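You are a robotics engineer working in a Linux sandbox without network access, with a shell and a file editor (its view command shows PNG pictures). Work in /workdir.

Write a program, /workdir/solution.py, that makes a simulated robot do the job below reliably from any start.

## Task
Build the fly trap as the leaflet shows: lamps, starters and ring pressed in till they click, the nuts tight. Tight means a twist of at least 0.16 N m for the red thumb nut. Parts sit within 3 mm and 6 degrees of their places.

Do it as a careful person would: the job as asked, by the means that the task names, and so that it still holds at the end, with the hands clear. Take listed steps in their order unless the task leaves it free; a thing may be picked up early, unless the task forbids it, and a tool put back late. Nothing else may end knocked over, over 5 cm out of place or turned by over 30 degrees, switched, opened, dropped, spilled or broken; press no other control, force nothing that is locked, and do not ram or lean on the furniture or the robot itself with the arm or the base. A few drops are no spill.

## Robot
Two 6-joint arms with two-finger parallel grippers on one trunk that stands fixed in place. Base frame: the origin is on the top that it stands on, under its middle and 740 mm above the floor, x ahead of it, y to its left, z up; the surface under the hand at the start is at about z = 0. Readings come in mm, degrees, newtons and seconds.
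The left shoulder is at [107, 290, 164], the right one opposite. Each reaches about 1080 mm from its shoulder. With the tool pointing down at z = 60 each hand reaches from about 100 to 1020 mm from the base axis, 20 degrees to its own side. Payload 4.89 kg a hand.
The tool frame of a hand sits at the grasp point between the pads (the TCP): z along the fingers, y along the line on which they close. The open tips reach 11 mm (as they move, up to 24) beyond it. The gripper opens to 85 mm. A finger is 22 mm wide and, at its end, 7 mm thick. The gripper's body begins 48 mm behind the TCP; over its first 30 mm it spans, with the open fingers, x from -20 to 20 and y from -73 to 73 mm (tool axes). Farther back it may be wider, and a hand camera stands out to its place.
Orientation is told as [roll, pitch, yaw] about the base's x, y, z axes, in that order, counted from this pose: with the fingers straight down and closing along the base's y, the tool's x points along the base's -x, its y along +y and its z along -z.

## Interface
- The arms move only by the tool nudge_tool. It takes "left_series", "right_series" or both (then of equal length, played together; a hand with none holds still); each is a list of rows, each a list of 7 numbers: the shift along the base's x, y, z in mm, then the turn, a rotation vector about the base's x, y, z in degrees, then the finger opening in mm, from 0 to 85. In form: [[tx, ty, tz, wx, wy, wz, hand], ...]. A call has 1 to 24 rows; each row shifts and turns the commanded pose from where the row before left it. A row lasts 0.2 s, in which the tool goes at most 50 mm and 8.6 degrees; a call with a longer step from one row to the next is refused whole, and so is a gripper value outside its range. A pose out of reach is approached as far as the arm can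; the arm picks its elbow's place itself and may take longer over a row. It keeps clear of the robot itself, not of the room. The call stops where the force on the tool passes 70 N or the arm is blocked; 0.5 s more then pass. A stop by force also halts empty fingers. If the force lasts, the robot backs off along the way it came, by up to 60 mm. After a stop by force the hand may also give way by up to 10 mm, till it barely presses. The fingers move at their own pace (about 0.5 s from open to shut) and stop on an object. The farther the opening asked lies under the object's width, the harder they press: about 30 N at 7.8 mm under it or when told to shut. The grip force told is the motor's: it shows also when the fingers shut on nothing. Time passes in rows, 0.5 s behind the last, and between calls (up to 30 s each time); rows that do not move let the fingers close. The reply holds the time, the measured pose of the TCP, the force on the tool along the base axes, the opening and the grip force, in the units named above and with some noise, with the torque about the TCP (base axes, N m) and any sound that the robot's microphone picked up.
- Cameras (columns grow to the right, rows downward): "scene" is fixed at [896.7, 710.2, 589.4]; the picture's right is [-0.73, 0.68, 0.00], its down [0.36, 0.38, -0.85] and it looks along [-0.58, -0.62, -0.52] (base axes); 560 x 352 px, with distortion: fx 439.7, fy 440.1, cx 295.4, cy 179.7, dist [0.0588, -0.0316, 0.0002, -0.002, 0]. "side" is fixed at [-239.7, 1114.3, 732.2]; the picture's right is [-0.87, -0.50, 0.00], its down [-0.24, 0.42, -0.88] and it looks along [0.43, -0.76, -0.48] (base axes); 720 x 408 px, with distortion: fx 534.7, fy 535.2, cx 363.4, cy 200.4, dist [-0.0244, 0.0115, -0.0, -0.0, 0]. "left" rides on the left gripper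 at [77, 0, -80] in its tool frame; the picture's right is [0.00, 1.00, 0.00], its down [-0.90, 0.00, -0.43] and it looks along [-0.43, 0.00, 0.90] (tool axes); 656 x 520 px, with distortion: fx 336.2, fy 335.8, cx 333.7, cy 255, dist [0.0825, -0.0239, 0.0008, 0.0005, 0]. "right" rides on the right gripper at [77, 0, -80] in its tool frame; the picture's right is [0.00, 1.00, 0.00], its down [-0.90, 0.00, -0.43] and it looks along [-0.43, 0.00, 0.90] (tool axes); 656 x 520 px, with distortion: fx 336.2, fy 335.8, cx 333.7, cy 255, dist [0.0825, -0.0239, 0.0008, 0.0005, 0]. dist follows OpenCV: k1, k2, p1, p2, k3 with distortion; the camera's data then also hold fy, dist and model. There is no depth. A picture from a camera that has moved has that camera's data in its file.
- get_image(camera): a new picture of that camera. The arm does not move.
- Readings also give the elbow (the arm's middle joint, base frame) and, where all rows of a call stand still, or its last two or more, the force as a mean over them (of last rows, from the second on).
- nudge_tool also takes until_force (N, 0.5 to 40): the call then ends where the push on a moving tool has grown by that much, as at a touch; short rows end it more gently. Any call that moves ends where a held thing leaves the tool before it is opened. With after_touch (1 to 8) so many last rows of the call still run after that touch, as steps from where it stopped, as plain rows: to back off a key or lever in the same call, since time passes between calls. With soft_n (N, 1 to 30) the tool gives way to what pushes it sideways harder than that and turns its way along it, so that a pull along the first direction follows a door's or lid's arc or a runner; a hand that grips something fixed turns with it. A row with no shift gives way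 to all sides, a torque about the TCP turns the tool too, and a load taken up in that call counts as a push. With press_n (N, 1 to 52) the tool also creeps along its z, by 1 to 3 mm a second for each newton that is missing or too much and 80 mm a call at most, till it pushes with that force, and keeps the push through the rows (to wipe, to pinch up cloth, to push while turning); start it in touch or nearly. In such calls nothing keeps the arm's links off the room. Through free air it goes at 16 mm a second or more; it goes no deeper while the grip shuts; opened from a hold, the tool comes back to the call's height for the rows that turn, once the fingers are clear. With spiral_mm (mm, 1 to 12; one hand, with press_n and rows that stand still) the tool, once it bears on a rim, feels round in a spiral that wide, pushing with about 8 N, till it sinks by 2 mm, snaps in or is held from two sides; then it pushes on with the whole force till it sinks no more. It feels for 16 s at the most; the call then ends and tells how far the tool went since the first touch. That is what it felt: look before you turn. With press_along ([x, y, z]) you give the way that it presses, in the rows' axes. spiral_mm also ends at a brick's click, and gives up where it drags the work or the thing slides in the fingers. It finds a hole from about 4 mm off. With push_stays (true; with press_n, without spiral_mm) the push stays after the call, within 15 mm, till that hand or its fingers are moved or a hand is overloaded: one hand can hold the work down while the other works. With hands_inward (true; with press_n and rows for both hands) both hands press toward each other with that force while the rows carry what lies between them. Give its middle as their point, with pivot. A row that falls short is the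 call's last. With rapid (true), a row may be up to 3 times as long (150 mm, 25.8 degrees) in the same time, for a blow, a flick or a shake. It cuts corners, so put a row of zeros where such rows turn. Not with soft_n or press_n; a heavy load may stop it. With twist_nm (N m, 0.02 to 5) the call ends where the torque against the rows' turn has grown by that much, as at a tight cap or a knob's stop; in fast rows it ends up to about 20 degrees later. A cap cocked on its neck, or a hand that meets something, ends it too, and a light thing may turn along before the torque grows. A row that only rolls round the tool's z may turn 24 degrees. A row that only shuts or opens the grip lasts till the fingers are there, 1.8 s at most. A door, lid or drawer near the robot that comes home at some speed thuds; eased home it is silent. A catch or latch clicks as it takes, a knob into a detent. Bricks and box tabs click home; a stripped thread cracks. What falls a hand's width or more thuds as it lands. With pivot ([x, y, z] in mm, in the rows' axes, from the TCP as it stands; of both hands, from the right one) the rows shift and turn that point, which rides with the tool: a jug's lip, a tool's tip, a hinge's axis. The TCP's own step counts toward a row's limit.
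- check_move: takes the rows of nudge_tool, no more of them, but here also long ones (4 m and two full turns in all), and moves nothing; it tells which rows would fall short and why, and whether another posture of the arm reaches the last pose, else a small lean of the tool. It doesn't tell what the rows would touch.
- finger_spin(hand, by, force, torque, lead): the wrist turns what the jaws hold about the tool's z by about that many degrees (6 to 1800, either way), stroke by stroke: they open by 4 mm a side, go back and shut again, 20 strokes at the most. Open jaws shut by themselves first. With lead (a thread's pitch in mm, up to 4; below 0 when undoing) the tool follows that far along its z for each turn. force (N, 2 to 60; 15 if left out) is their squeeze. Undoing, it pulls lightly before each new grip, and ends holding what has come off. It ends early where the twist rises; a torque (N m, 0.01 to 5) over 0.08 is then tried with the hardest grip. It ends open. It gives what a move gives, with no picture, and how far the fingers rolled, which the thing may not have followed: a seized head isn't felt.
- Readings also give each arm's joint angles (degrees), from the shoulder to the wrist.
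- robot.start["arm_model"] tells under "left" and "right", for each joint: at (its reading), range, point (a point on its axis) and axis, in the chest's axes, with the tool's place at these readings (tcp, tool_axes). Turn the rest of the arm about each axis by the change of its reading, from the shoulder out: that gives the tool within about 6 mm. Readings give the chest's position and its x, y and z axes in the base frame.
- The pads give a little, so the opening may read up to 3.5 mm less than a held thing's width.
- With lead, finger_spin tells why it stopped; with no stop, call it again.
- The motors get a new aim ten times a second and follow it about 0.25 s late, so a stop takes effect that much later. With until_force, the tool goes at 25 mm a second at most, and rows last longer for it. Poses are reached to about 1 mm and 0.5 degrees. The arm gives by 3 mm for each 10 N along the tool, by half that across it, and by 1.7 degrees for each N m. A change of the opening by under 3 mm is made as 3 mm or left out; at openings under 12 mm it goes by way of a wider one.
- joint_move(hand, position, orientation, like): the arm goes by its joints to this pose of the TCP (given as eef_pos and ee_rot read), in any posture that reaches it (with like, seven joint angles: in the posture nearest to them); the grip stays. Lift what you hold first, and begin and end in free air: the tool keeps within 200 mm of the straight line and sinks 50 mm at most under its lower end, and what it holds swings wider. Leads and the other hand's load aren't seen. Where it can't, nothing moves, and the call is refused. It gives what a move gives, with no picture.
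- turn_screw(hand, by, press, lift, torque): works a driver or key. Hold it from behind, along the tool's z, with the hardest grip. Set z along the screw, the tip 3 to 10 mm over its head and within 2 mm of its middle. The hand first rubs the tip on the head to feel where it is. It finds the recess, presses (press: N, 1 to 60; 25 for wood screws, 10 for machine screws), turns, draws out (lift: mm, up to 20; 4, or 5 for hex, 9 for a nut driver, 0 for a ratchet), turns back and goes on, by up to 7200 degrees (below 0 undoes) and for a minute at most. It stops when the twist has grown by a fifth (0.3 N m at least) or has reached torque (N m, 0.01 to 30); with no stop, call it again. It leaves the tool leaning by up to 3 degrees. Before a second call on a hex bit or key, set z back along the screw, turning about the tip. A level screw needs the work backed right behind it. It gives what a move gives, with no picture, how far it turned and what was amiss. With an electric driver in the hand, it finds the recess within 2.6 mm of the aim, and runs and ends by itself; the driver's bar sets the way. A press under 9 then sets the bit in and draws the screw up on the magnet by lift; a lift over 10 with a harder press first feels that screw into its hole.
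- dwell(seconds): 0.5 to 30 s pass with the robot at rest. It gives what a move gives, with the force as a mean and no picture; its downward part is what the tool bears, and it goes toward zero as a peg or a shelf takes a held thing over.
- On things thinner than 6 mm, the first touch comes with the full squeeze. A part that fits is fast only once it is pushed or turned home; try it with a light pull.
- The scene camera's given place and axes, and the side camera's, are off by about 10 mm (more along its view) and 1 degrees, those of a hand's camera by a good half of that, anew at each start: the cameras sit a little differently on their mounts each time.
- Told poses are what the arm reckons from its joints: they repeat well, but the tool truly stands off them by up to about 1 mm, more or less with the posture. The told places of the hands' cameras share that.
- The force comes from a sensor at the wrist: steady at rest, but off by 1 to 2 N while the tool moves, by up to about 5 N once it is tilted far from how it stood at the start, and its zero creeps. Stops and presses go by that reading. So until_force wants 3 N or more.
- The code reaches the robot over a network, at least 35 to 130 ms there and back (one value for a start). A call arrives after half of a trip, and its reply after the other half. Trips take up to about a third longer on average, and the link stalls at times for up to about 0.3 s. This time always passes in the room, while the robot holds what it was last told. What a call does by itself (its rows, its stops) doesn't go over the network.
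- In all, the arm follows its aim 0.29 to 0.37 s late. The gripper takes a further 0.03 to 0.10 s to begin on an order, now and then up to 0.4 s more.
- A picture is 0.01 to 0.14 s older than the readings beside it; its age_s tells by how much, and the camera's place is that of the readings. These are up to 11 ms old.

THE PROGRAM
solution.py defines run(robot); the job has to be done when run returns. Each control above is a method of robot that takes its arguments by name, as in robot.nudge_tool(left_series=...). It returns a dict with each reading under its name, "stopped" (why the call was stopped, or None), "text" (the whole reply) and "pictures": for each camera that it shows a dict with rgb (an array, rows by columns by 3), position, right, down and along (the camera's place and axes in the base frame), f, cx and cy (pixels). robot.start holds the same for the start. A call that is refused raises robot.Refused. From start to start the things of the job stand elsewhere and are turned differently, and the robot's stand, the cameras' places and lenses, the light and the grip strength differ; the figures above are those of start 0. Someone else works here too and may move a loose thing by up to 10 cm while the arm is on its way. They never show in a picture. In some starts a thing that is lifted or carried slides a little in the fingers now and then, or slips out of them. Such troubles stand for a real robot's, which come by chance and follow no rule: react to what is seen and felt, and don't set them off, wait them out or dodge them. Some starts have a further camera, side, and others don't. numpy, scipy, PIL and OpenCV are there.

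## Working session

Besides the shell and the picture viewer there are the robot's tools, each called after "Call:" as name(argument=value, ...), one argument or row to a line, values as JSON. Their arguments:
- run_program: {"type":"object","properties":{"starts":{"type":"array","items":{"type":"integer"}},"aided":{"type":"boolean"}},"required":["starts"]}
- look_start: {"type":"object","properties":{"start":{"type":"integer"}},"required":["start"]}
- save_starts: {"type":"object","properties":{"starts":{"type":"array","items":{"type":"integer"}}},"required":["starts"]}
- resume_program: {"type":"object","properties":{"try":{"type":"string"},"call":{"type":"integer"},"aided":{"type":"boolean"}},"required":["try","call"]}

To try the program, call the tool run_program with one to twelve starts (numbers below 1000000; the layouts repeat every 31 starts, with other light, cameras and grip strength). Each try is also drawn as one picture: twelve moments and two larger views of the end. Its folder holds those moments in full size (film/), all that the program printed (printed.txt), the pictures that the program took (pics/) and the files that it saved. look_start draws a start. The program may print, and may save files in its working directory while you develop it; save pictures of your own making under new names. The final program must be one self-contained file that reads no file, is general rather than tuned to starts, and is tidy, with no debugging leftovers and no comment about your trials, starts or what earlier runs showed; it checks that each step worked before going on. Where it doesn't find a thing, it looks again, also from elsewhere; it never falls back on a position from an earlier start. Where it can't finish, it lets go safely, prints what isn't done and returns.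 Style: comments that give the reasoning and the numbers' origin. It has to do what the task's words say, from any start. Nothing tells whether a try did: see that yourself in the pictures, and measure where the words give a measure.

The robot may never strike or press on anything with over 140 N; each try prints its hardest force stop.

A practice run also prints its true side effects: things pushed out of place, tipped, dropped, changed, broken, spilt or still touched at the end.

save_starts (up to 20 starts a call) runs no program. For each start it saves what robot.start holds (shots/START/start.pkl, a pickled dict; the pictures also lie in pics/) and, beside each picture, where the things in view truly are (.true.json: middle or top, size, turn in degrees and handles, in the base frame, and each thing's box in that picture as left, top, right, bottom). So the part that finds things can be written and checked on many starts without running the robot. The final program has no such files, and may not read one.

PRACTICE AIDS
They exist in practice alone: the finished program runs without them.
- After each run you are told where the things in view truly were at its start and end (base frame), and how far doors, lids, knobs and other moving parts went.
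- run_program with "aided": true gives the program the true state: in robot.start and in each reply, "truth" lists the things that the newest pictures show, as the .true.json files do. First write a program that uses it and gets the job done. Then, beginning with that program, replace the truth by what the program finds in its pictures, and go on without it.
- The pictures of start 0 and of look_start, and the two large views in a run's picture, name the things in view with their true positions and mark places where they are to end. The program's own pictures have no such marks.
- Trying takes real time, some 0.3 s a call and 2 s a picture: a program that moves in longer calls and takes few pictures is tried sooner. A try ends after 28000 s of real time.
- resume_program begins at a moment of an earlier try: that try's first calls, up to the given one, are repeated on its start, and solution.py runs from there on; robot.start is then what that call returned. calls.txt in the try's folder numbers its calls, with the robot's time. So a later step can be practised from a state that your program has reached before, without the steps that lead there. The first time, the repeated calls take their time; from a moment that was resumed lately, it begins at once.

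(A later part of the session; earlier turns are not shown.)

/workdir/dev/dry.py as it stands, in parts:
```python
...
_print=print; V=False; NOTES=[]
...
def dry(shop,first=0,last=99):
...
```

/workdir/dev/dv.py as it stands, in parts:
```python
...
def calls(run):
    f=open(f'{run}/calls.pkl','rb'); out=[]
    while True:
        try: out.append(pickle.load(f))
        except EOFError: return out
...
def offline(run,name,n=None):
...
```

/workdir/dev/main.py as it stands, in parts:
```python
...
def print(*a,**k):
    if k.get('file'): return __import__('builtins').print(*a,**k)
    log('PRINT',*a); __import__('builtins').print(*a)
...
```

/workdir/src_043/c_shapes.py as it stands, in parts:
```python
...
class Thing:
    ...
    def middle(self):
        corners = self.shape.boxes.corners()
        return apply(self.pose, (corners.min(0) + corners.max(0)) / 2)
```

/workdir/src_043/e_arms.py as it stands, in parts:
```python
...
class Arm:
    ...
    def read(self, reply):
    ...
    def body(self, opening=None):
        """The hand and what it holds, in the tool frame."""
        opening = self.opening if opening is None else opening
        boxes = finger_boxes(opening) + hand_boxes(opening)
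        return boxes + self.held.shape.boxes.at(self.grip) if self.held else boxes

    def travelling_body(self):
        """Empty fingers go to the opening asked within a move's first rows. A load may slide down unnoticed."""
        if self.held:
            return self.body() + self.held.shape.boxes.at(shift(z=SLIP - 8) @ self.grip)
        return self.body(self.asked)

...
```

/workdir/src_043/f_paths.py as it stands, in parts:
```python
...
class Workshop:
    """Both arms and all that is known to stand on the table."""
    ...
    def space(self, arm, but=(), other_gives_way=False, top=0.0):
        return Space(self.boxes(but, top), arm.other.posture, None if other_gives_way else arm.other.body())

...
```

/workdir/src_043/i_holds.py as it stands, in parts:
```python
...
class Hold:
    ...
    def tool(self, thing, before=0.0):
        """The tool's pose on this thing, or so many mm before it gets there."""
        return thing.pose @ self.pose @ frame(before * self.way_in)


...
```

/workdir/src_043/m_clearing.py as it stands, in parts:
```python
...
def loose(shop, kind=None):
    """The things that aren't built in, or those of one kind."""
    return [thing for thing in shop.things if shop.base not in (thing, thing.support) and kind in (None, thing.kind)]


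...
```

View /workdir/tmp/m.png

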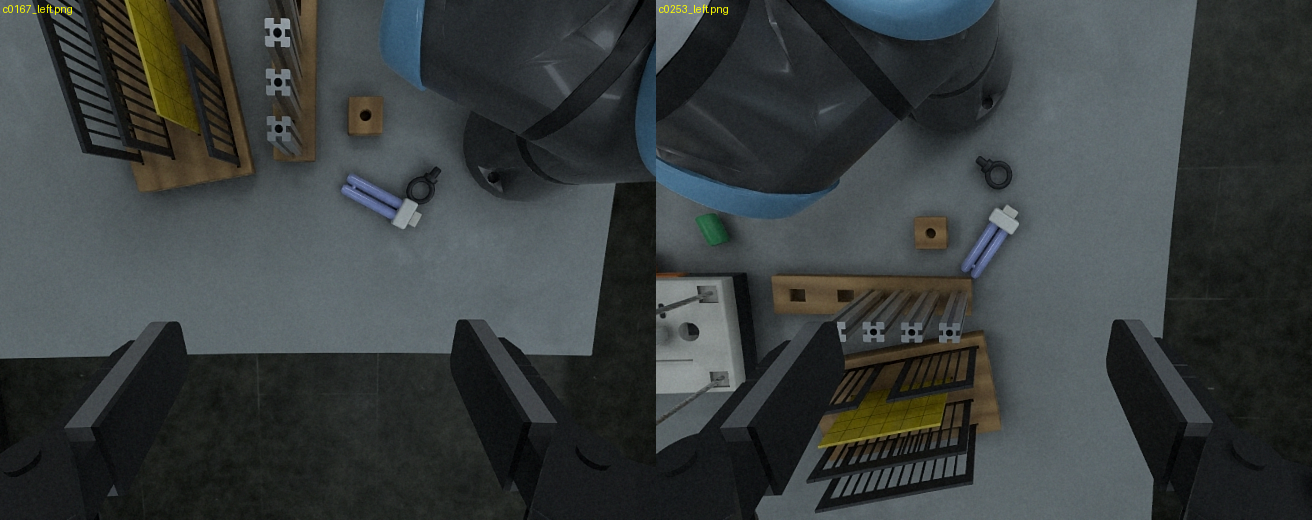

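```bash
cd /workdir && grep -H -A1 " pushed " runs/0[2-4]*/log.txt | grep -v "043_start17" | grep -v "^--" | cut -c1-150 | head -20; cat > tmp/c2.py <<'E'
exec(open('/workdir/dev/dv.py').read())
for run in sorted(glob.glob('runs/0[1-4]*_start*')):
    if not os.path.exists(run+'/calls.pkl'): continue
    try: C=calls(run)
    except Exception as e: continue
    L=[n for n,(name,kw,r) in enumerate(C) if kw.get('press_along')==[0,0,-1]]
    if L: print(run,L)
E
timeout 300 python tmp/c2.py
```

```text
runs/028_start11/log.txt:[96 146s c25]   pushed ring [177.22 202.18   7.36]
runs/028_start11/log.txt-[100 150s c25]     fit_resting < look_again [100] [0.37] 49 [ 7.13 -3.28  0.    0.    0.   -2.83] 0
runs/028_start11/log.txt:[190 234s c47]   pushed starter [148.83 315.22  10.52]
runs/028_start11/log.txt-[203 255s c48]     fit_resting < look_again [203] [0.] 30 [0. 0. 0. 0. 0. 0.] -8
runs/028_start11/log.txt:[252 352s c65]   pushed nut [ 292.2  -412.14    7.49]
runs/028_start11/log.txt-[256 356s c65]     fit_resting < look_again [256] [0.93] 27 [-4.54 -8.43 -0.   -0.   -0.   -1.75] 13
runs/028_start11/log.txt:[262 377s c74]   pushed lamp [395.2  458.05   8.28]
runs/028_start11/log.txt-[266 381s c75]     fit_resting < look_again [266] [0.42] 100 [ 1.68  1.32 -0.    0.   -0.   -7.55] -3
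runs/028_start2/log.txt:[96 134s c21]   pushed ring [241.83 648.03   7.37]
runs/028_start2/log.txt-[100 140s c21]     fit_resting < look_again [100] [0.17] 54 [ 5.72  4.68  0.    0.   -0.   -1.05] -7
runs/028_start2/log.txt:[108 170s c34]   pushed starter [223.56 290.53  10.45]
runs/028_start2/log.txt-[114 178s c34]     fit_resting < look_again [114] [0.94] 33 [ 3.42 -6.67 -0.01  0.   -0.    3.83] 15
runs/028_start2/log.txt:[163 283s c56]   pushed nut [ 271.33 -234.21    7.47]
runs/028_start2/log.txt-[167 286s c56]     fit_resting < look_again [167] [1.] 27 [ 0.4  -9.13 -0.01 -0.   -0.    2.87] 14
runs/028_start2/log.txt:[173 305s c63]   pushed lamp [467.53 596.67   8.29]
runs/028_start2/log.txt-[177 309s c63]     fit_resting < look_again [177] [0.41] 106 [-4.57 -5.45 -0.    0.    0.   -0.61] -4
runs/028_start4/log.txt:[99 149s c26]   pushed ring [213.92 521.21   7.38]
runs/028_start4/log.txt-[103 153s c27]     fit_resting < look_again [103] [0.17] 48 [ 1.67  1.24  0.    0.   -0.   -1.49] -7
runs/028_start4/log.txt:[109 175s c37]   pushed starter [ 54.5  199.22  10.51]
runs/028_start4/log.txt-[113 179s c37]     fit_resting < look_again [113] [0.5] 30 [ -6.29   5.88  -0.     0.     0.   -10.27] 3
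runs/024_start10 [90]
runs/024_start3 [67]
runs/024_start7 [221]
runs/024_start8 [138]
runs/024_start9 [70]
runs/026_start11 [310, 348, 390, 432]
runs/026_start2 [788]
runs/026_start8 [190]
runs/028_start8 [182, 183]
runs/030_start37 [906, 907]
runs/030_start39 [203]
runs/043_start17 [161, 173, 185, 199, 211, 223, 235]
runs/043_start70 [182]
```

```bash
cd /workdir && grep -v "STATE\|stop on\|heard\|twist" runs/043_start73/log.txt | sed -n 1,400p | grep -n -A45 "SEAT 0 tray build" | cut -c1-170; grep "tray" runs/043_start73/log.txt | head -3; echo; grep -v "fit_\|STATE\|stop on\|heard\|twist" runs/043_start16/log.txt | grep -A14 "SEAT 16" | cut -c1-170
```

```text
17:[70 76s c15] SEAT 0 tray build_in real 136
18-[75 93s c16]     fit_resting < look_again [75] [0.92] 275 [ 0.9   0.69  0.14  0.03 -0.   -0.2 ] 77
19-[79 100s c16]   picked right 27.3 cost 0.0 F [-0.5  0.4 -0.2]
20-[86 114s c16]   set down right [204.   96.1  87.9]
21-[92 144s c37] build_in:2442 / take:2403 / move_aside:2304 / pick_to_carry:2181 / wrapper:2639 / pick:1708
22-[92 144s c37] PRINT tray: the tray lies the other way up
23-[96 147s c37]     fit_resting < look_again [96] [0.82] 484 [-0.14  0.1   0.47 -0.03 -0.02  0.05] 129
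24-[101 155s c37] build_in:2442 / take:2394 / wrapper:2639 / pick:1716 / grasp:1685
25-[101 155s c37] PRINT tray: the fingers did not close on the tray
26-[105 158s c37]     fit_resting < look_again [105] [0.02] 481 [ 0.37  0.41 -0.01 -0.    0.    0.02] -117
27-[105 158s c37] build_in:2442 / take:2394 / wrapper:2639 / pick:1710
28-[105 158s c37] PRINT tray: the tray is not where it was
29-[110 164s c38]   found tray [ 424.81 -480.38    8.84] [-0.03  0.   -1.  ]
30-[115 194s c60] build_in:2442 / take:2403 / move_aside:2304 / pick_to_carry:2181 / wrapper:2639 / pick:1708
31-[115 194s c60] PRINT tray: the tray lies the other way up
32-[119 196s c60]     fit_resting < look_again [119] [0.87] 463 [-0.29  0.17 -0.24 -0.01 -0.   -0.03] 163
33-[123 203s c60]   picked right 13.9 cost 0.8 F [-0.1 -0.2 -0.5]
34-[128 217s c60]   hover right watched True [-120.39   -0.41   45.02   -0.1     0.12    0.24]
35-[132 220s c60]     fit_trap < place_trap [130] [1.] 76 [-0.29 -0.06 -0.01 -0.   -0.    0.03] 43
36-[132 220s c60]     fit_trap < sight [132] [0.83] 203 [-0.4   1.09  0.23 -0.01  0.02  0.02] 83
37-[132 220s c61]     fit_held < measure_grip [130, 132] [0.79 0.36] 886 [-0.27  0.18  0.31 -0.01 -1.78 -0.05] 172
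38-[137 227s c63]     fit_trap < place_trap [135] [0.] 0 [0. 0. 0. 0. 0. 0.] 0
39-[137 227s c63]     fit_held < measure_grip [135] [0.78] 649 [-0.03  0.1  -0.1  -0.02 -0.12 -0.03] 166
40-[137 227s c64]     fit_resting < link_by_load [137] [0.76] 250 [-0.27 -2.19  0.29 -0.02  0.    0.03] 67
41-[137 227s c65]     fit_trap < place_trap [137] [0.81] 245 [-0.13  3.29  0.01  0.03  0.01 -0.01] 97
42-[137 227s c65]     fit_trap < sight [137] [0.8] 245 [-0.02  0.07  0.03  0.01  0.    0.01] 96
43-[137 227s c65]     fit_held < measure_grip [135, 137] [0.78 0.75] 900 [ 0.01  0.1  -0.01 -0.02 -0.02 -0.03] 235
44-[157 265s c67]     fit_trap < place_trap [155] [0.89] 1239 [ 1.77 -2.34 -0.23 -0.03  0.06 -0.54] 554
45-[157 265s c67]     fit_trap < sight [157] [0.85] 211 [-0.66  0.78  0.46 -0.01  0.02  0.07] 92
46-[157 265s c68]     fit_resting < look_at_seat [155, 157] [0.92 1.  ] 70 [-1.16  0.69  0.26  0.64  0.02 -0.39] 26
47-[157 265s c68]     fit_resting < look_at_seat [155, 157] [0.92 0.94] 71 [ 2.66  0.63  0.04  0.68  0.03 -0.4 ] 24
48-[157 265s c68]     fit_resting < look_at_seat [155, 157] [0.18 0.17] 225 [ 0.31  0.5   0.13  0.55 -0.02 -0.68] -32
49-[157 265s c68]   seat out 1.2
50-[157 265s c68] SEAT 0 tray put_back real 433
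51-[157 265s c68] SEAT 1 lamp build_in real 433
52-[164 276s c68]     fit_resting < look_again [164] [0.86] 285 [ 1.26 -1.76  0.04 -0.   -0.   -0.51] 76
53-[168 283s c68]   picked right 36.0 cost 0.0 F [ 0.1  0.1 -0.5]
54-[178 299s c68]     fit_held < measure_grip [176, 178] [0.63 0.62] 467 [ 0.71  0.02 -0.09  0.   -0.1  -0.12] 70
55-[178 299s c70]     fit_resting < hand_over [178] [0.62] 152 [-0.79  0.63  0.44  0.08 -0.24 -0.1 ] 20
56-[183 309s c70]   handed to left 11.6
57-[191 326s c71]   hover left watched True [-7.35 27.17 83.18 -0.09 -0.16 -0.23]
58-[195 329s c72]     fit_trap < place_trap [193] [0.91] 734 [-0.36  0.05  0.44 -0.09  0.01  0.04] 376
59-[195 329s c72]     fit_trap < sight [195] [0.82] 927 [ 0.51 -0.01  0.02  0.07 -0.02  0.01] 354
60-[195 329s c72]     fit_held < measure_grip [193, 195] [0.79 0.76] 224 [-0.05 -0.05  4.52  0.    0.73 -0.01] 40
61-[200 335s c74]     fit_trap < place_trap [198] [0.94] 680 [ 0.12  0.05 -0.39  0.04 -0.01  0.05] 357
62-[200 335s c74]     fit_trap < sight [200] [0.85] 856 [ 0.45 -0.11  0.38  0.05 -0.04 -0.04] 347
[70 76s c15]    tray [ 416. -552.    9.]
[70 76s c15] SEAT 0 tray build_in real 136
[92 144s c37] PRINT tray: the tray lies the other way up

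[826 1503s c103] SEAT 16 nut build_in real 2492
[826 1503s c386] build_in:2442 / take:2403 / move_aside:2306 / wrapper:2639 / slide_out:2290
[826 1503s c386] PRINT nut: the nut can't be got out from where it lies
[842 1562s c387]   picked left 24.0 cost 0.0 F [-0.5  0.4 -0.3]
[848 1574s c387]   hover left watched True [ 53.16 -93.69 208.63  -0.03   0.35  59.84]
[860 1648s c389]   > left finger_spin ['fingers rolled: 1060.0', 'strokes: 7', 1060.0, np.float64(0.0), np.float64(189.7)]
[861 1708s c389]   > left finger_spin ['fingers rolled: 900.0', 'strokes: 6', 900.0, np.float64(-0.01), np.float64(186.4)]
[870 1770s c389]   seat out 0.4
[870 1770s c389] SEAT 17 nut build_in real 3249
[880 1784s c390]   picked left 23.5 cost 0.0 F [-0.2  0.3 -0.1]
[885 1794s c390]   hover left watched True [-52.61  92.93 208.27  -0.27  -0.02  59.84]
[897 1868s c391]   > left finger_spin ['fingers rolled: 1050.0', 'strokes: 7', 1050.0, np.float64(-0.01), np.float64(190.8)]
[898 1928s c391]   > left finger_spin ['fingers rolled: 900.0', 'strokes: 6', 900.0, np.float64(-0.01), np.float64(187.6)]
[907 1990s c392]   seat out -0.1
[907 1990s c392] SEAT 18 nut build_in real 3833
```

```bash
cd /workdir && for r in 026_start11 026_start2 026_start8 028_start8 030_start37 030_start39 043_start70; do echo "== $r"; grep -v "fit_\|STATE" runs/$r/log.txt | grep -E -A2 " (pushed|dragged) " | grep -E "pushed|dragged|found" | cut -c1-120 | head -8; grep -E "^\[[0-9]+ [0-9]+s c[0-9]+\]    (lamp|ring|starter) " runs/$r/log.txt | cut -d']' -f2 | tr '\n' ' '; echo; done; cat > tmp/q20.py <<'E'
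exec(open('/workdir/dev/dry.py').read().split("if __name__")[0])
shop=offline('043_start16','before16'); _print('wall',shop.wall,flush=True)
for a in shop.arms: _print(a.name,a.posture.joints,a.tool[:3,3],shop.space(a).gap(a.posture,a.travelling_body()))
_print([t.middle() for t in loose(shop,'nut')])
_go=Workshop.go
def go(self,arm,goal,then=()):
    t=time.time(); j=arm.posture.joints; r=_go(self,arm,goal,then); _print(arm.name,j.round(),'->',goal.joints.round(),r,round(time.time()-t,1),round(self.space(arm).gap(goal,arm.body()),1),traceback.extract_stack()[-2].name,traceback.extract_stack()[-3].name,flush=True); 
    N[0]+=not r
    if N[0]>14: sys.exit()
    return r
N=[0]
Workshop.go=go
dry(shop,16,17)
E
timeout 200 python tmp/q20.py
```

```text
== 026_start11
[311 481s c30]   dragged starter [208.22 400.83  10.39]
[326 502s c31]   found starter [158.24 372.7   10.5 ] [-1.  0. -0.]
[349 544s c36]   dragged starter [210.07 402.85  10.43]
[364 564s c37]   found starter [158.5  372.77  10.5 ] [-1.  0. -0.]
[391 606s c42]   dragged starter [210.09 402.91  10.42]
[406 626s c43]   found starter [158.75 373.8   10.5 ] [-1.  0. -0.]
[433 669s c49]   dragged starter [210.79 404.26  10.42]
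[448 689s c50]   found starter [159.52 375.08  10.49] [-1.  0.  0.]
    lamp [197.  12.   8.     lamp [396. 411.   8.     starter [156. 370.  11.     starter [ 57. 165.  10.     ring [218. 180.   7. 
== 026_start2
[789 1190s c72]   dragged ring [199.98 549.09   7.39]
[796 1200s c72]   found ring [192.23 493.87   7.39] [-0.98 -0.   -0.2 ]
    lamp [479. 551.   8.     lamp [610. 129.   8.     starter [306. 574.  10.     starter [237. 244.  10.     ring [200. 489.   7. 
== 026_start8
[191 270s c21]   dragged lamp [271.81 207.82   8.32]
[195 275s c21]   found lamp [275.94 205.92   8.32] [-1.    0.   -0.05]
    lamp [359. 185.   8.     lamp [210.  65.   8.     starter [280. 260.  10.     starter [124. 143.  11.     ring [337. 514.   7. 
== 028_start8
[94 122s c20]   pushed ring [385.77 558.93   7.38]
[98 126s c20]   found ring [378.59 553.47   7.38] [-0.98 -0.   -0.2 ]
[107 154s c30]   pushed starter [237.69 283.26  10.47]
[113 162s c30]   found starter [249.34 278.43  10.49] [-1. -0.  0.]
[166 288s c57]   pushed nut [ 111.96 -204.87    7.48]
[174 297s c57]   found nut [ 119.39 -207.61    7.48] [0. 0. 1.]
[184 328s c62]   pushed lamp [243.9  216.56   8.31]
[190 337s c62]   found lamp [246.48 214.75   8.32] [-1.   -0.   -0.05]
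    lamp [358. 184.   8.     lamp [210.  65.   8.     starter [280. 260.  10.     starter [124. 143.  10.     ring [337. 514.   7. 
== 030_start37
[908 1906s c102]   pushed nut [ 281.35 -369.04   11.6 ]
[912 1912s c102]   found nut [ 164.77 -399.64   11.6 ] [-1. -0.  0.]
[921 1938s c110]   pushed nut [ 177.48 -451.11   11.6 ]
[927 1948s c110]   found nut [ 156.04 -452.44    7.5 ] [0. 0. 1.]
    lamp [204.  23.   8.     lamp [407. 472.   8.     starter [ 203. -176.   11.     starter [155. 270.  10.     ring [364. 404.   7. 
== 030_start39
[204 298s c29]   pushed lamp [321.4  194.96   8.35]
[215 313s c29]   found lamp [321.81 192.74   8.37] [-1.   -0.   -0.05]
    lamp [359. 185.   8.     lamp [210.  65.   8.     starter [123. 143.  11.     starter [280. 259.  11.     ring [336. 512.   7. 
== 043_start70
[183 273s c34]   pushed lamp [321.2  194.56   8.34]
[189 284s c34]   found lamp [322.02 192.96   8.35] [-1.   -0.   -0.05]
    lamp [359. 184.   8.     lamp [210.  65.   8.     starter [280. 259.  10.     starter [124. 143.  11.     ring [337. 515.   7. 
wall -590.0
left [ 22.4 -10.4 115.5 104.5  90.   15.2] [377.9 144.1 236.8] -13.953884433892593
right [ 69.2  13.2  99.7 128.6 126.3  64.7] [283.8 144.5 264.5] -13.953884433892593
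[array([ 186.96, -130.93,    7.5 ]), array([ 262.89, -371.19,    7.48]), array([ 250.88, -428.79,    7.5 ])]
right [ 69.  13. 100. 129. 126.  65.] -> [-10. -20.  95.  75.  90.  65.] False 0.0 40.0 travel approach
right [ 69.  13. 100. 129. 126.  65.] -> [-10. -35. 115.  80.  90.  65.] False 0.0 40.0 travel approach
right [ 69.  13. 100. 129. 126.  65.] -> [-10.   5.  70.  75.  90.  65.] False 0.0 34.7 travel approach
right [ 69.  13. 100. 129. 126.  65.] -> [-10. -20.  52.  32.  90.  65.] False 0.0 40.0 travel approach
right [ 69.  13. 100. 129. 126.  65.] -> [-10.  -8.  36.  28.  90.  65.] False 0.0 40.0 travel approach
right [ 69.  13. 100. 129. 126.  65.] -> [ 15. -20.  95.  75.  90.  65.] False 0.0 40.0 travel approach
left [ 22. -10. 116. 104.  90.  15.] -> [-10. -20.  95.  75.  90.  15.] False 0.0 40.0 <genexpr> park
left [ 22. -10. 116. 104.  90.  15.] -> [-10. -35. 115.  80.  90.  15.] False 0.0 40.0 <genexpr> park
left [ 22. -10. 116. 104.  90.  15.] -> [-10.   5.  70.  75.  90.  15.] False 0.0 28.8 <genexpr> park
left [ 22. -10. 116. 104.  90.  15.] -> [-10. -20.  52.  32.  90.  15.] False 0.0 40.0 <genexpr> park
left [ 22. -10. 116. 104.  90.  15.] -> [-10.  -8.  36.  28.  90.  15.] False 0.0 37.4 <genexpr> park
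left [ 22. -10. 116. 104.  90.  15.] -> [ 15. -20.  95.  75.  90.  15.] False 0.0 40.0 <genexpr> park
left [ 22. -10. 116. 104.  90.  15.] -> [15.  5. 70. 75. 90. 15.] False 0.0 35.4 <genexpr> park
left [ 22. -10. 116. 104.  90.  15.] -> [ 15. -20.  52.  32.  90.  15.] False 0.0 40.0 <genexpr> park
right [ 69.  13. 100. 129. 126.  65.] -> [-10. -20.  95.  75.  90.  65.] False 0.0 40.0 travel approach
```

```bash
cd /workdir && grep -v "STATE\|heard\|twist" runs/043_start74/log.txt | grep -B32 -A14 "does not go in" | cut -c1-175; echo ======; grep -v "STATE\|heard\|twist" runs/043_start73/log.txt | grep -B24 -A14 "does not go in" | cut -c1-175
```

```text
[423 656s c54]     fit_trap < place_trap [421] [0.81 0.92] 575 [ 0.06 -0.05  0.3  -0.12 -0.18 -0.07] 228
[423 656s c54]     fit_trap < sight [423] [0.79 0.  ] 155 [-0.04  0.4  -0.07  0.02  0.02  0.07] 38
[423 656s c54]     fit_resting < look_at_seat [421, 423] [0.9 0.9] 276 [-0.49  0.32  0.18  0.09 -0.26  0.33] 99
[423 656s c54]     fit_resting < look_at_seat [421, 423] [0.66 0.81] 285 [-0.51  0.37 -0.31  0.09 -0.1   0.71] 61
[423 656s c54]     fit_resting < look_at_seat [421, 423] [0.57 0.76] 319 [-0.35  0.58  0.94  0.06 -0.2   2.26] 50
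[423 656s c54]   seat out 0.2
[423 656s c54] SEAT 8 post build_in real 1075
[428 662s c54]     fit_resting < look_again [428] [0.92] 224 [-0.31  1.05  0.17  0.02 -0.   -0.09] 53
[428 662s c54]     fit_resting < look_again [428] [0.69] 151 [-0.1  -0.56  0.12 -0.    0.    0.28] 52
[432 669s c54]   picked left 19.9 cost 0.0 F [-0.1  0.  -2.2]
[437 678s c55]   hover left watched True [-53.5   93.3  208.05   0.39  -0.05  89.82]
[441 681s c55]     fit_trap < place_trap [439] [0.95 0.   0.74] 458 [-0.51 -0.05 -0.69 -0.03  0.02  0.01] 200
[441 681s c55]     fit_trap < sight [441] [0.9  0.79 0.  ] 260 [ 0.04  0.05  1.07  0.09  0.02 -0.28] 112
[441 681s c55]     fit_held < measure_grip [439, 441] [0.6  0.64] 294 [ 0.09  0.01 -0.1   0.01 -0.03  0.02] 50
[446 687s c56]     fit_trap < place_trap [444] [0.97 0.   0.69] 442 [ 0.45  0.17 -0.38 -0.01  0.09 -0.01] 197
[446 687s c56]     fit_trap < sight [446] [0.9  0.74 0.  ] 254 [-0.17  0.01  1.28  0.09 -0.01 -0.2 ] 107
[446 687s c56]     fit_held < measure_grip [444, 446] [0.71 0.56] 289 [-0.22 -0.03  0.24  0.02 -0.02 -0.01] 56
[451 702s c58]    stop on way to -5: out 1.7 [-53.17  92.33  42.74  -0.03  -0.03  89.83] F [-0.1 -0.3  0.4]
[453 705s c58]    stop on way to -5: out 1.5 [-52.87  93.23  42.54  -0.02  -0.03  90.33] F [-0.3 -0.  -0.1]
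[455 708s c58]    stop on way to -5: out 1.6 [-52.67  93.33  42.64  -0.03  -0.03  89.83] F [-0.  -0.5 -0.4]
[457 711s c58]    stop on way to -5: out 1.7 [-52.47  93.23  42.74  -0.03  -0.03  89.83] F [ 0.2 -0.5 -0.2]
[459 714s c58]    stop on way to -5: out 1.7 [-52.87  93.24  42.74  -0.1    0.05  89.83] F [ 0.6 -1.2 -0.1]
[461 717s c58]    stop on way to -5: out 1.7 [-52.76  93.15  42.74  -0.1    0.21  89.33] F [-0.4 -6.1 -0.4]
[463 720s c58]    stop on way to -5: out 1.7 [-52.66  94.53  42.74   0.05   0.05  89.73] F [-2.6 -3.2  0.6]
[465 723s c58]    stop on way to -5: out 1.7 [-52.54  94.93  42.74   0.13   0.13  90.13] F [-2.6 -1.9  1.3]
[467 726s c58]    stop on way to -5: out 1.7 [-52.36  95.03  42.74   0.05   0.05  90.03] F [-0.2 -1.3 -0.3]
[469 729s c58]    stop on way to -5: out 1.6 [-52.06  95.33  42.64   0.05   0.05  89.93] F [-0.5 -1.2 -0.1]
[471 732s c58]    stop on way to -5: out 1.7 [-51.76  95.73  42.74   0.05   0.05  90.33] F [-2.4 -2.1  0.8]
[473 734s c58]    stop on way to -5: out 1.7 [-51.57  95.8   42.74   0.13  -0.19  89.23] F [-3.1 -2.2  1.3]
[475 737s c58]    stop on way to -5: out 1.6 [-51.06  95.83  42.64   0.05   0.05  89.53] F [-3.7 -2.8  0.6]
[477 740s c58]    stop on way to -5: out 1.5 [-51.21  95.62  42.54  -0.02  -0.35  91.43] F [-1.   0.1 -0.1]
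[478 742s c58] build_in:2449 / put_in:2126 / slide_home:2038
[478 742s c58] PRINT post: the post does not go in
[485 755s c58]   hover left watched True [-52.11  92.48 207.94  -0.34  -0.19  90.03]
[489 757s c58]     fit_trap < place_trap [487] [0.95 0.   0.58] 448 [-0.22  1.64  0.07 -0.03 -0.01 -1.33] 189
[489 757s c58]     fit_trap < sight [489] [0.92 0.82 0.  ] 263 [ 0.    0.32  0.8   0.13 -0.04 -0.15] 118
[489 757s c58]     fit_held < measure_grip [487, 489] [0.67 0.66] 296 [-0.03 -0.   -0.15  0.02  0.08  0.  ] 57
[494 763s c59]     fit_trap < place_trap [492] [0.97 0.   0.61] 444 [ 0.38  0.01 -0.01  0.02  0.06  0.02] 193
[494 763s c59]     fit_trap < sight [494] [0.93 0.85 0.  ] 253 [-0.25  0.33  0.7   0.1  -0.03 -0.12] 117
[494 763s c59]     fit_held < measure_grip [492, 494] [0.69 0.53] 289 [-0.1  -0.02  0.18  0.02 -0.01 -0.01] 52
[499 778s c60]    stop on way to -5: out 1.3 [-52.93  92.7   42.32  -0.08  -0.11  89.94] F [-0.08 -0.8  -0.3 ]
[505 784s c61]     fit_trap < place_trap [503] [0.93 0.78 0.83] 676 [ 0.03 -0.12  0.9   0.19  0.03  0.06] 284
[505 784s c61]     fit_trap < sight [505] [0.95 0.83 0.  ] 225 [-0.19  0.35 -0.17  0.   -0.01 -0.1 ] 100
[505 784s c61]     fit_resting < look_at_seat [503, 505] [0.79 0.64] 255 [ 0.34 -0.25  0.33 -0.19  0.11  0.05] 62
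[505 784s c61]     fit_resting < look_at_seat [503, 505] [0.56 0.51] 255 [ 0.34 -0.27 -0.37 -0.05 -0.37 -0.21] 31
[505 784s c61]     fit_resting < look_at_seat [503, 505] [0.47 0.51] 294 [ 0.53 -0.31  0.76  0.04 -0.07 -0.9 ] 21
[505 784s c61]   seat out 0.3
======
[232 391s c78]     fit_resting < hand_over [232] [0.57] 148 [ 0.65 -0.66  0.37 -0.2   0.1   0.01] 3
[237 400s c78]   handed to right 11.9
[243 417s c78]   hover right watched True [  -8.05  -27.27   82.75    0.12   -0.32 -179.88]
[247 419s c79]     fit_trap < place_trap [245] [0.95] 739 [ 0.62  0.23 -0.08 -0.09 -0.05 -0.04] 386
[247 419s c79]     fit_trap < sight [247] [0.86] 823 [-0.41  0.28 -0.24  0.11  0.04  0.1 ] 333
[247 419s c79]     fit_held < measure_grip [245, 247] [0.35 0.88] 224 [-0.8  -0.03  1.51  0.    0.64  0.  ] 21
[252 425s c80]     fit_trap < place_trap [250] [0.98] 694 [ 0.    0.04  0.28  0.06 -0.05 -0.01] 371
[252 425s c80]     fit_trap < sight [252] [0.89] 752 [-0.4   0.2  -0.51  0.06  0.07  0.12] 329
[252 425s c80]     fit_held < measure_grip [250, 252] [0.62 0.76] 214 [-0.14 -0.03 -0.53  0.01  0.38 -0.01] 27
[254 430s c81]    stop on way to -4: out 7.9 [  -7.87  -27.07   42.89   -0.19   -0.31 -179.82] F [-0.1  0.3  0.6]
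[256 433s c81]    stop on way to -4: out 8.3 [ -7.6  -26.32  43.31   0.03  -0.79 179.68] F [-0.4 -0.2  0. ]
[258 436s c81]    stop on way to -4: out 7.1 [  -8.03  -27.22   42.08   -0.03   -0.47 -179.72] F [ 0.81 -0.59 -0.7 ]
[260 439s c81]    stop on way to -4: out 7.5 [  -8.32  -27.08   42.5     0.28    0.32 -179.73] F [ 0.  -0.1  0.5]
[262 441s c81]    stop on way to -4: out 8.3 [ -8.21 -26.62  43.28   0.34   0.46 179.38] F [-0.19 -0.6   0.1 ]
[264 444s c81]    stop on way to -4: out 8.2 [  -8.13  -26.63   43.2    -0.03    0.47 -179.72] F [-0.09 -0.6  -0.3 ]
[266 446s c81]    stop on way to -4: out 8.4 [  -7.65  -26.27   43.4    -0.03    0.32 -179.22] F [ 0.4 -0.3  0.2]
[268 450s c81]    stop on way to -4: out 7.7 [ -8.02 -26.98  42.68  -0.28   0.62 179.37] F [ 0.42 -1.5   0.5 ]
[270 452s c81]    stop on way to -4: out 8.1 [ -8.51 -26.83  43.09   0.03   0.15 179.38] F [ 0.22 -1.5   0.9 ]
[272 455s c81]    stop on way to -4: out 8.0 [ -8.05 -27.02  42.99   0.19   0.15 179.38] F [-0.49 -0.7  -0.  ]
[274 457s c81]    stop on way to -4: out 9.8 [ -9.12 -25.44  44.81  -0.29  -0.79 179.87] F [-0.29 -0.7  -0.  ]
[276 461s c82]    stop on way to -4: out 7.6 [ -7.97 -27.62  42.59   0.03   0.15 177.98] F [0.5 0.5 0.9]
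[278 464s c82]    stop on way to -4: out 7.7 [ -8.2  -26.97  42.69   0.03   0.31 179.18] F [ 0.21 -0.9   0.1 ]
[280 467s c82]    stop on way to -4: out 8.2 [  -8.59  -26.58   43.2     0.13    0.32 -179.32] F [ 0.2 -0.1  0.3]
[281 468s c82] build_in:2449 / put_in:2126 / slide_home:2038
[281 468s c82] PRINT lamp: the lamp does not go in
[287 474s c82]   hover right watched True [ -8.35 -26.25  82.89   0.19  -0.16 179.88]
[291 476s c82]     fit_trap < place_trap [289] [0.96] 754 [-0.16  0.11 -0.48 -0.08  0.01  0.01] 403
[291 476s c82]     fit_trap < sight [291] [0.86] 825 [-0.31  0.16 -0.04  0.12  0.07  0.09] 337
[291 476s c82]     fit_held < measure_grip [289, 291] [0.38 0.87] 225 [ 0.02 -0.1   1.2   0.01 -0.25  0.01] 21
[296 483s c83]     fit_trap < place_trap [294] [0.98] 697 [ 0.06 -0.12  0.27 -0.    0.02 -0.02] 371
[296 483s c84]     fit_trap < sight [296] [0.9] 753 [-0.41  0.27 -0.29  0.12  0.06  0.1 ] 330
[296 483s c84]     fit_held < measure_grip [294, 296] [0.54 0.83] 216 [ 0.07  0.08 -0.36 -0.01 -0.03  0.01] 27
[299 491s c85]    stop on way to -4: out 1.2 [ -7.66 -26.99  36.2   -0.17   0.06 179.87] F [-0.2 -0.2  1. ]
[300 494s c85]    stop on way to -14: out 0.2 [ -8.12 -27.    35.2   -0.01   0.38 179.98] F [-0.39 -0.81  1.3 ]
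[306 499s c85]     fit_trap < place_trap [304] [0.95] 754 [-0.26  0.02  0.05 -0.03 -0.01 -0.  ] 393
[306 499s c85]     fit_trap < sight [306] [0.9] 737 [-0.13  0.25 -0.35  0.15  0.06  0.11] 331
[306 499s c85]     fit_resting < look_at_seat [304, 306] [0.71 0.82] 339 [ 0.28 -0.2   1.03  0.09 -0.34 -0.59] 55
[306 499s c85]     fit_resting < look_at_seat [304, 306] [0.72 0.8 ] 338 [ 0.26 -0.58 -1.68  0.12 -0.24 -0.45] 55
[306 499s c85]     fit_resting < look_at_seat [304, 306] [0.65 0.64] 345 [ 0.21 -0.41 -0.43  0.1  -0.22 -0.21] 35
```

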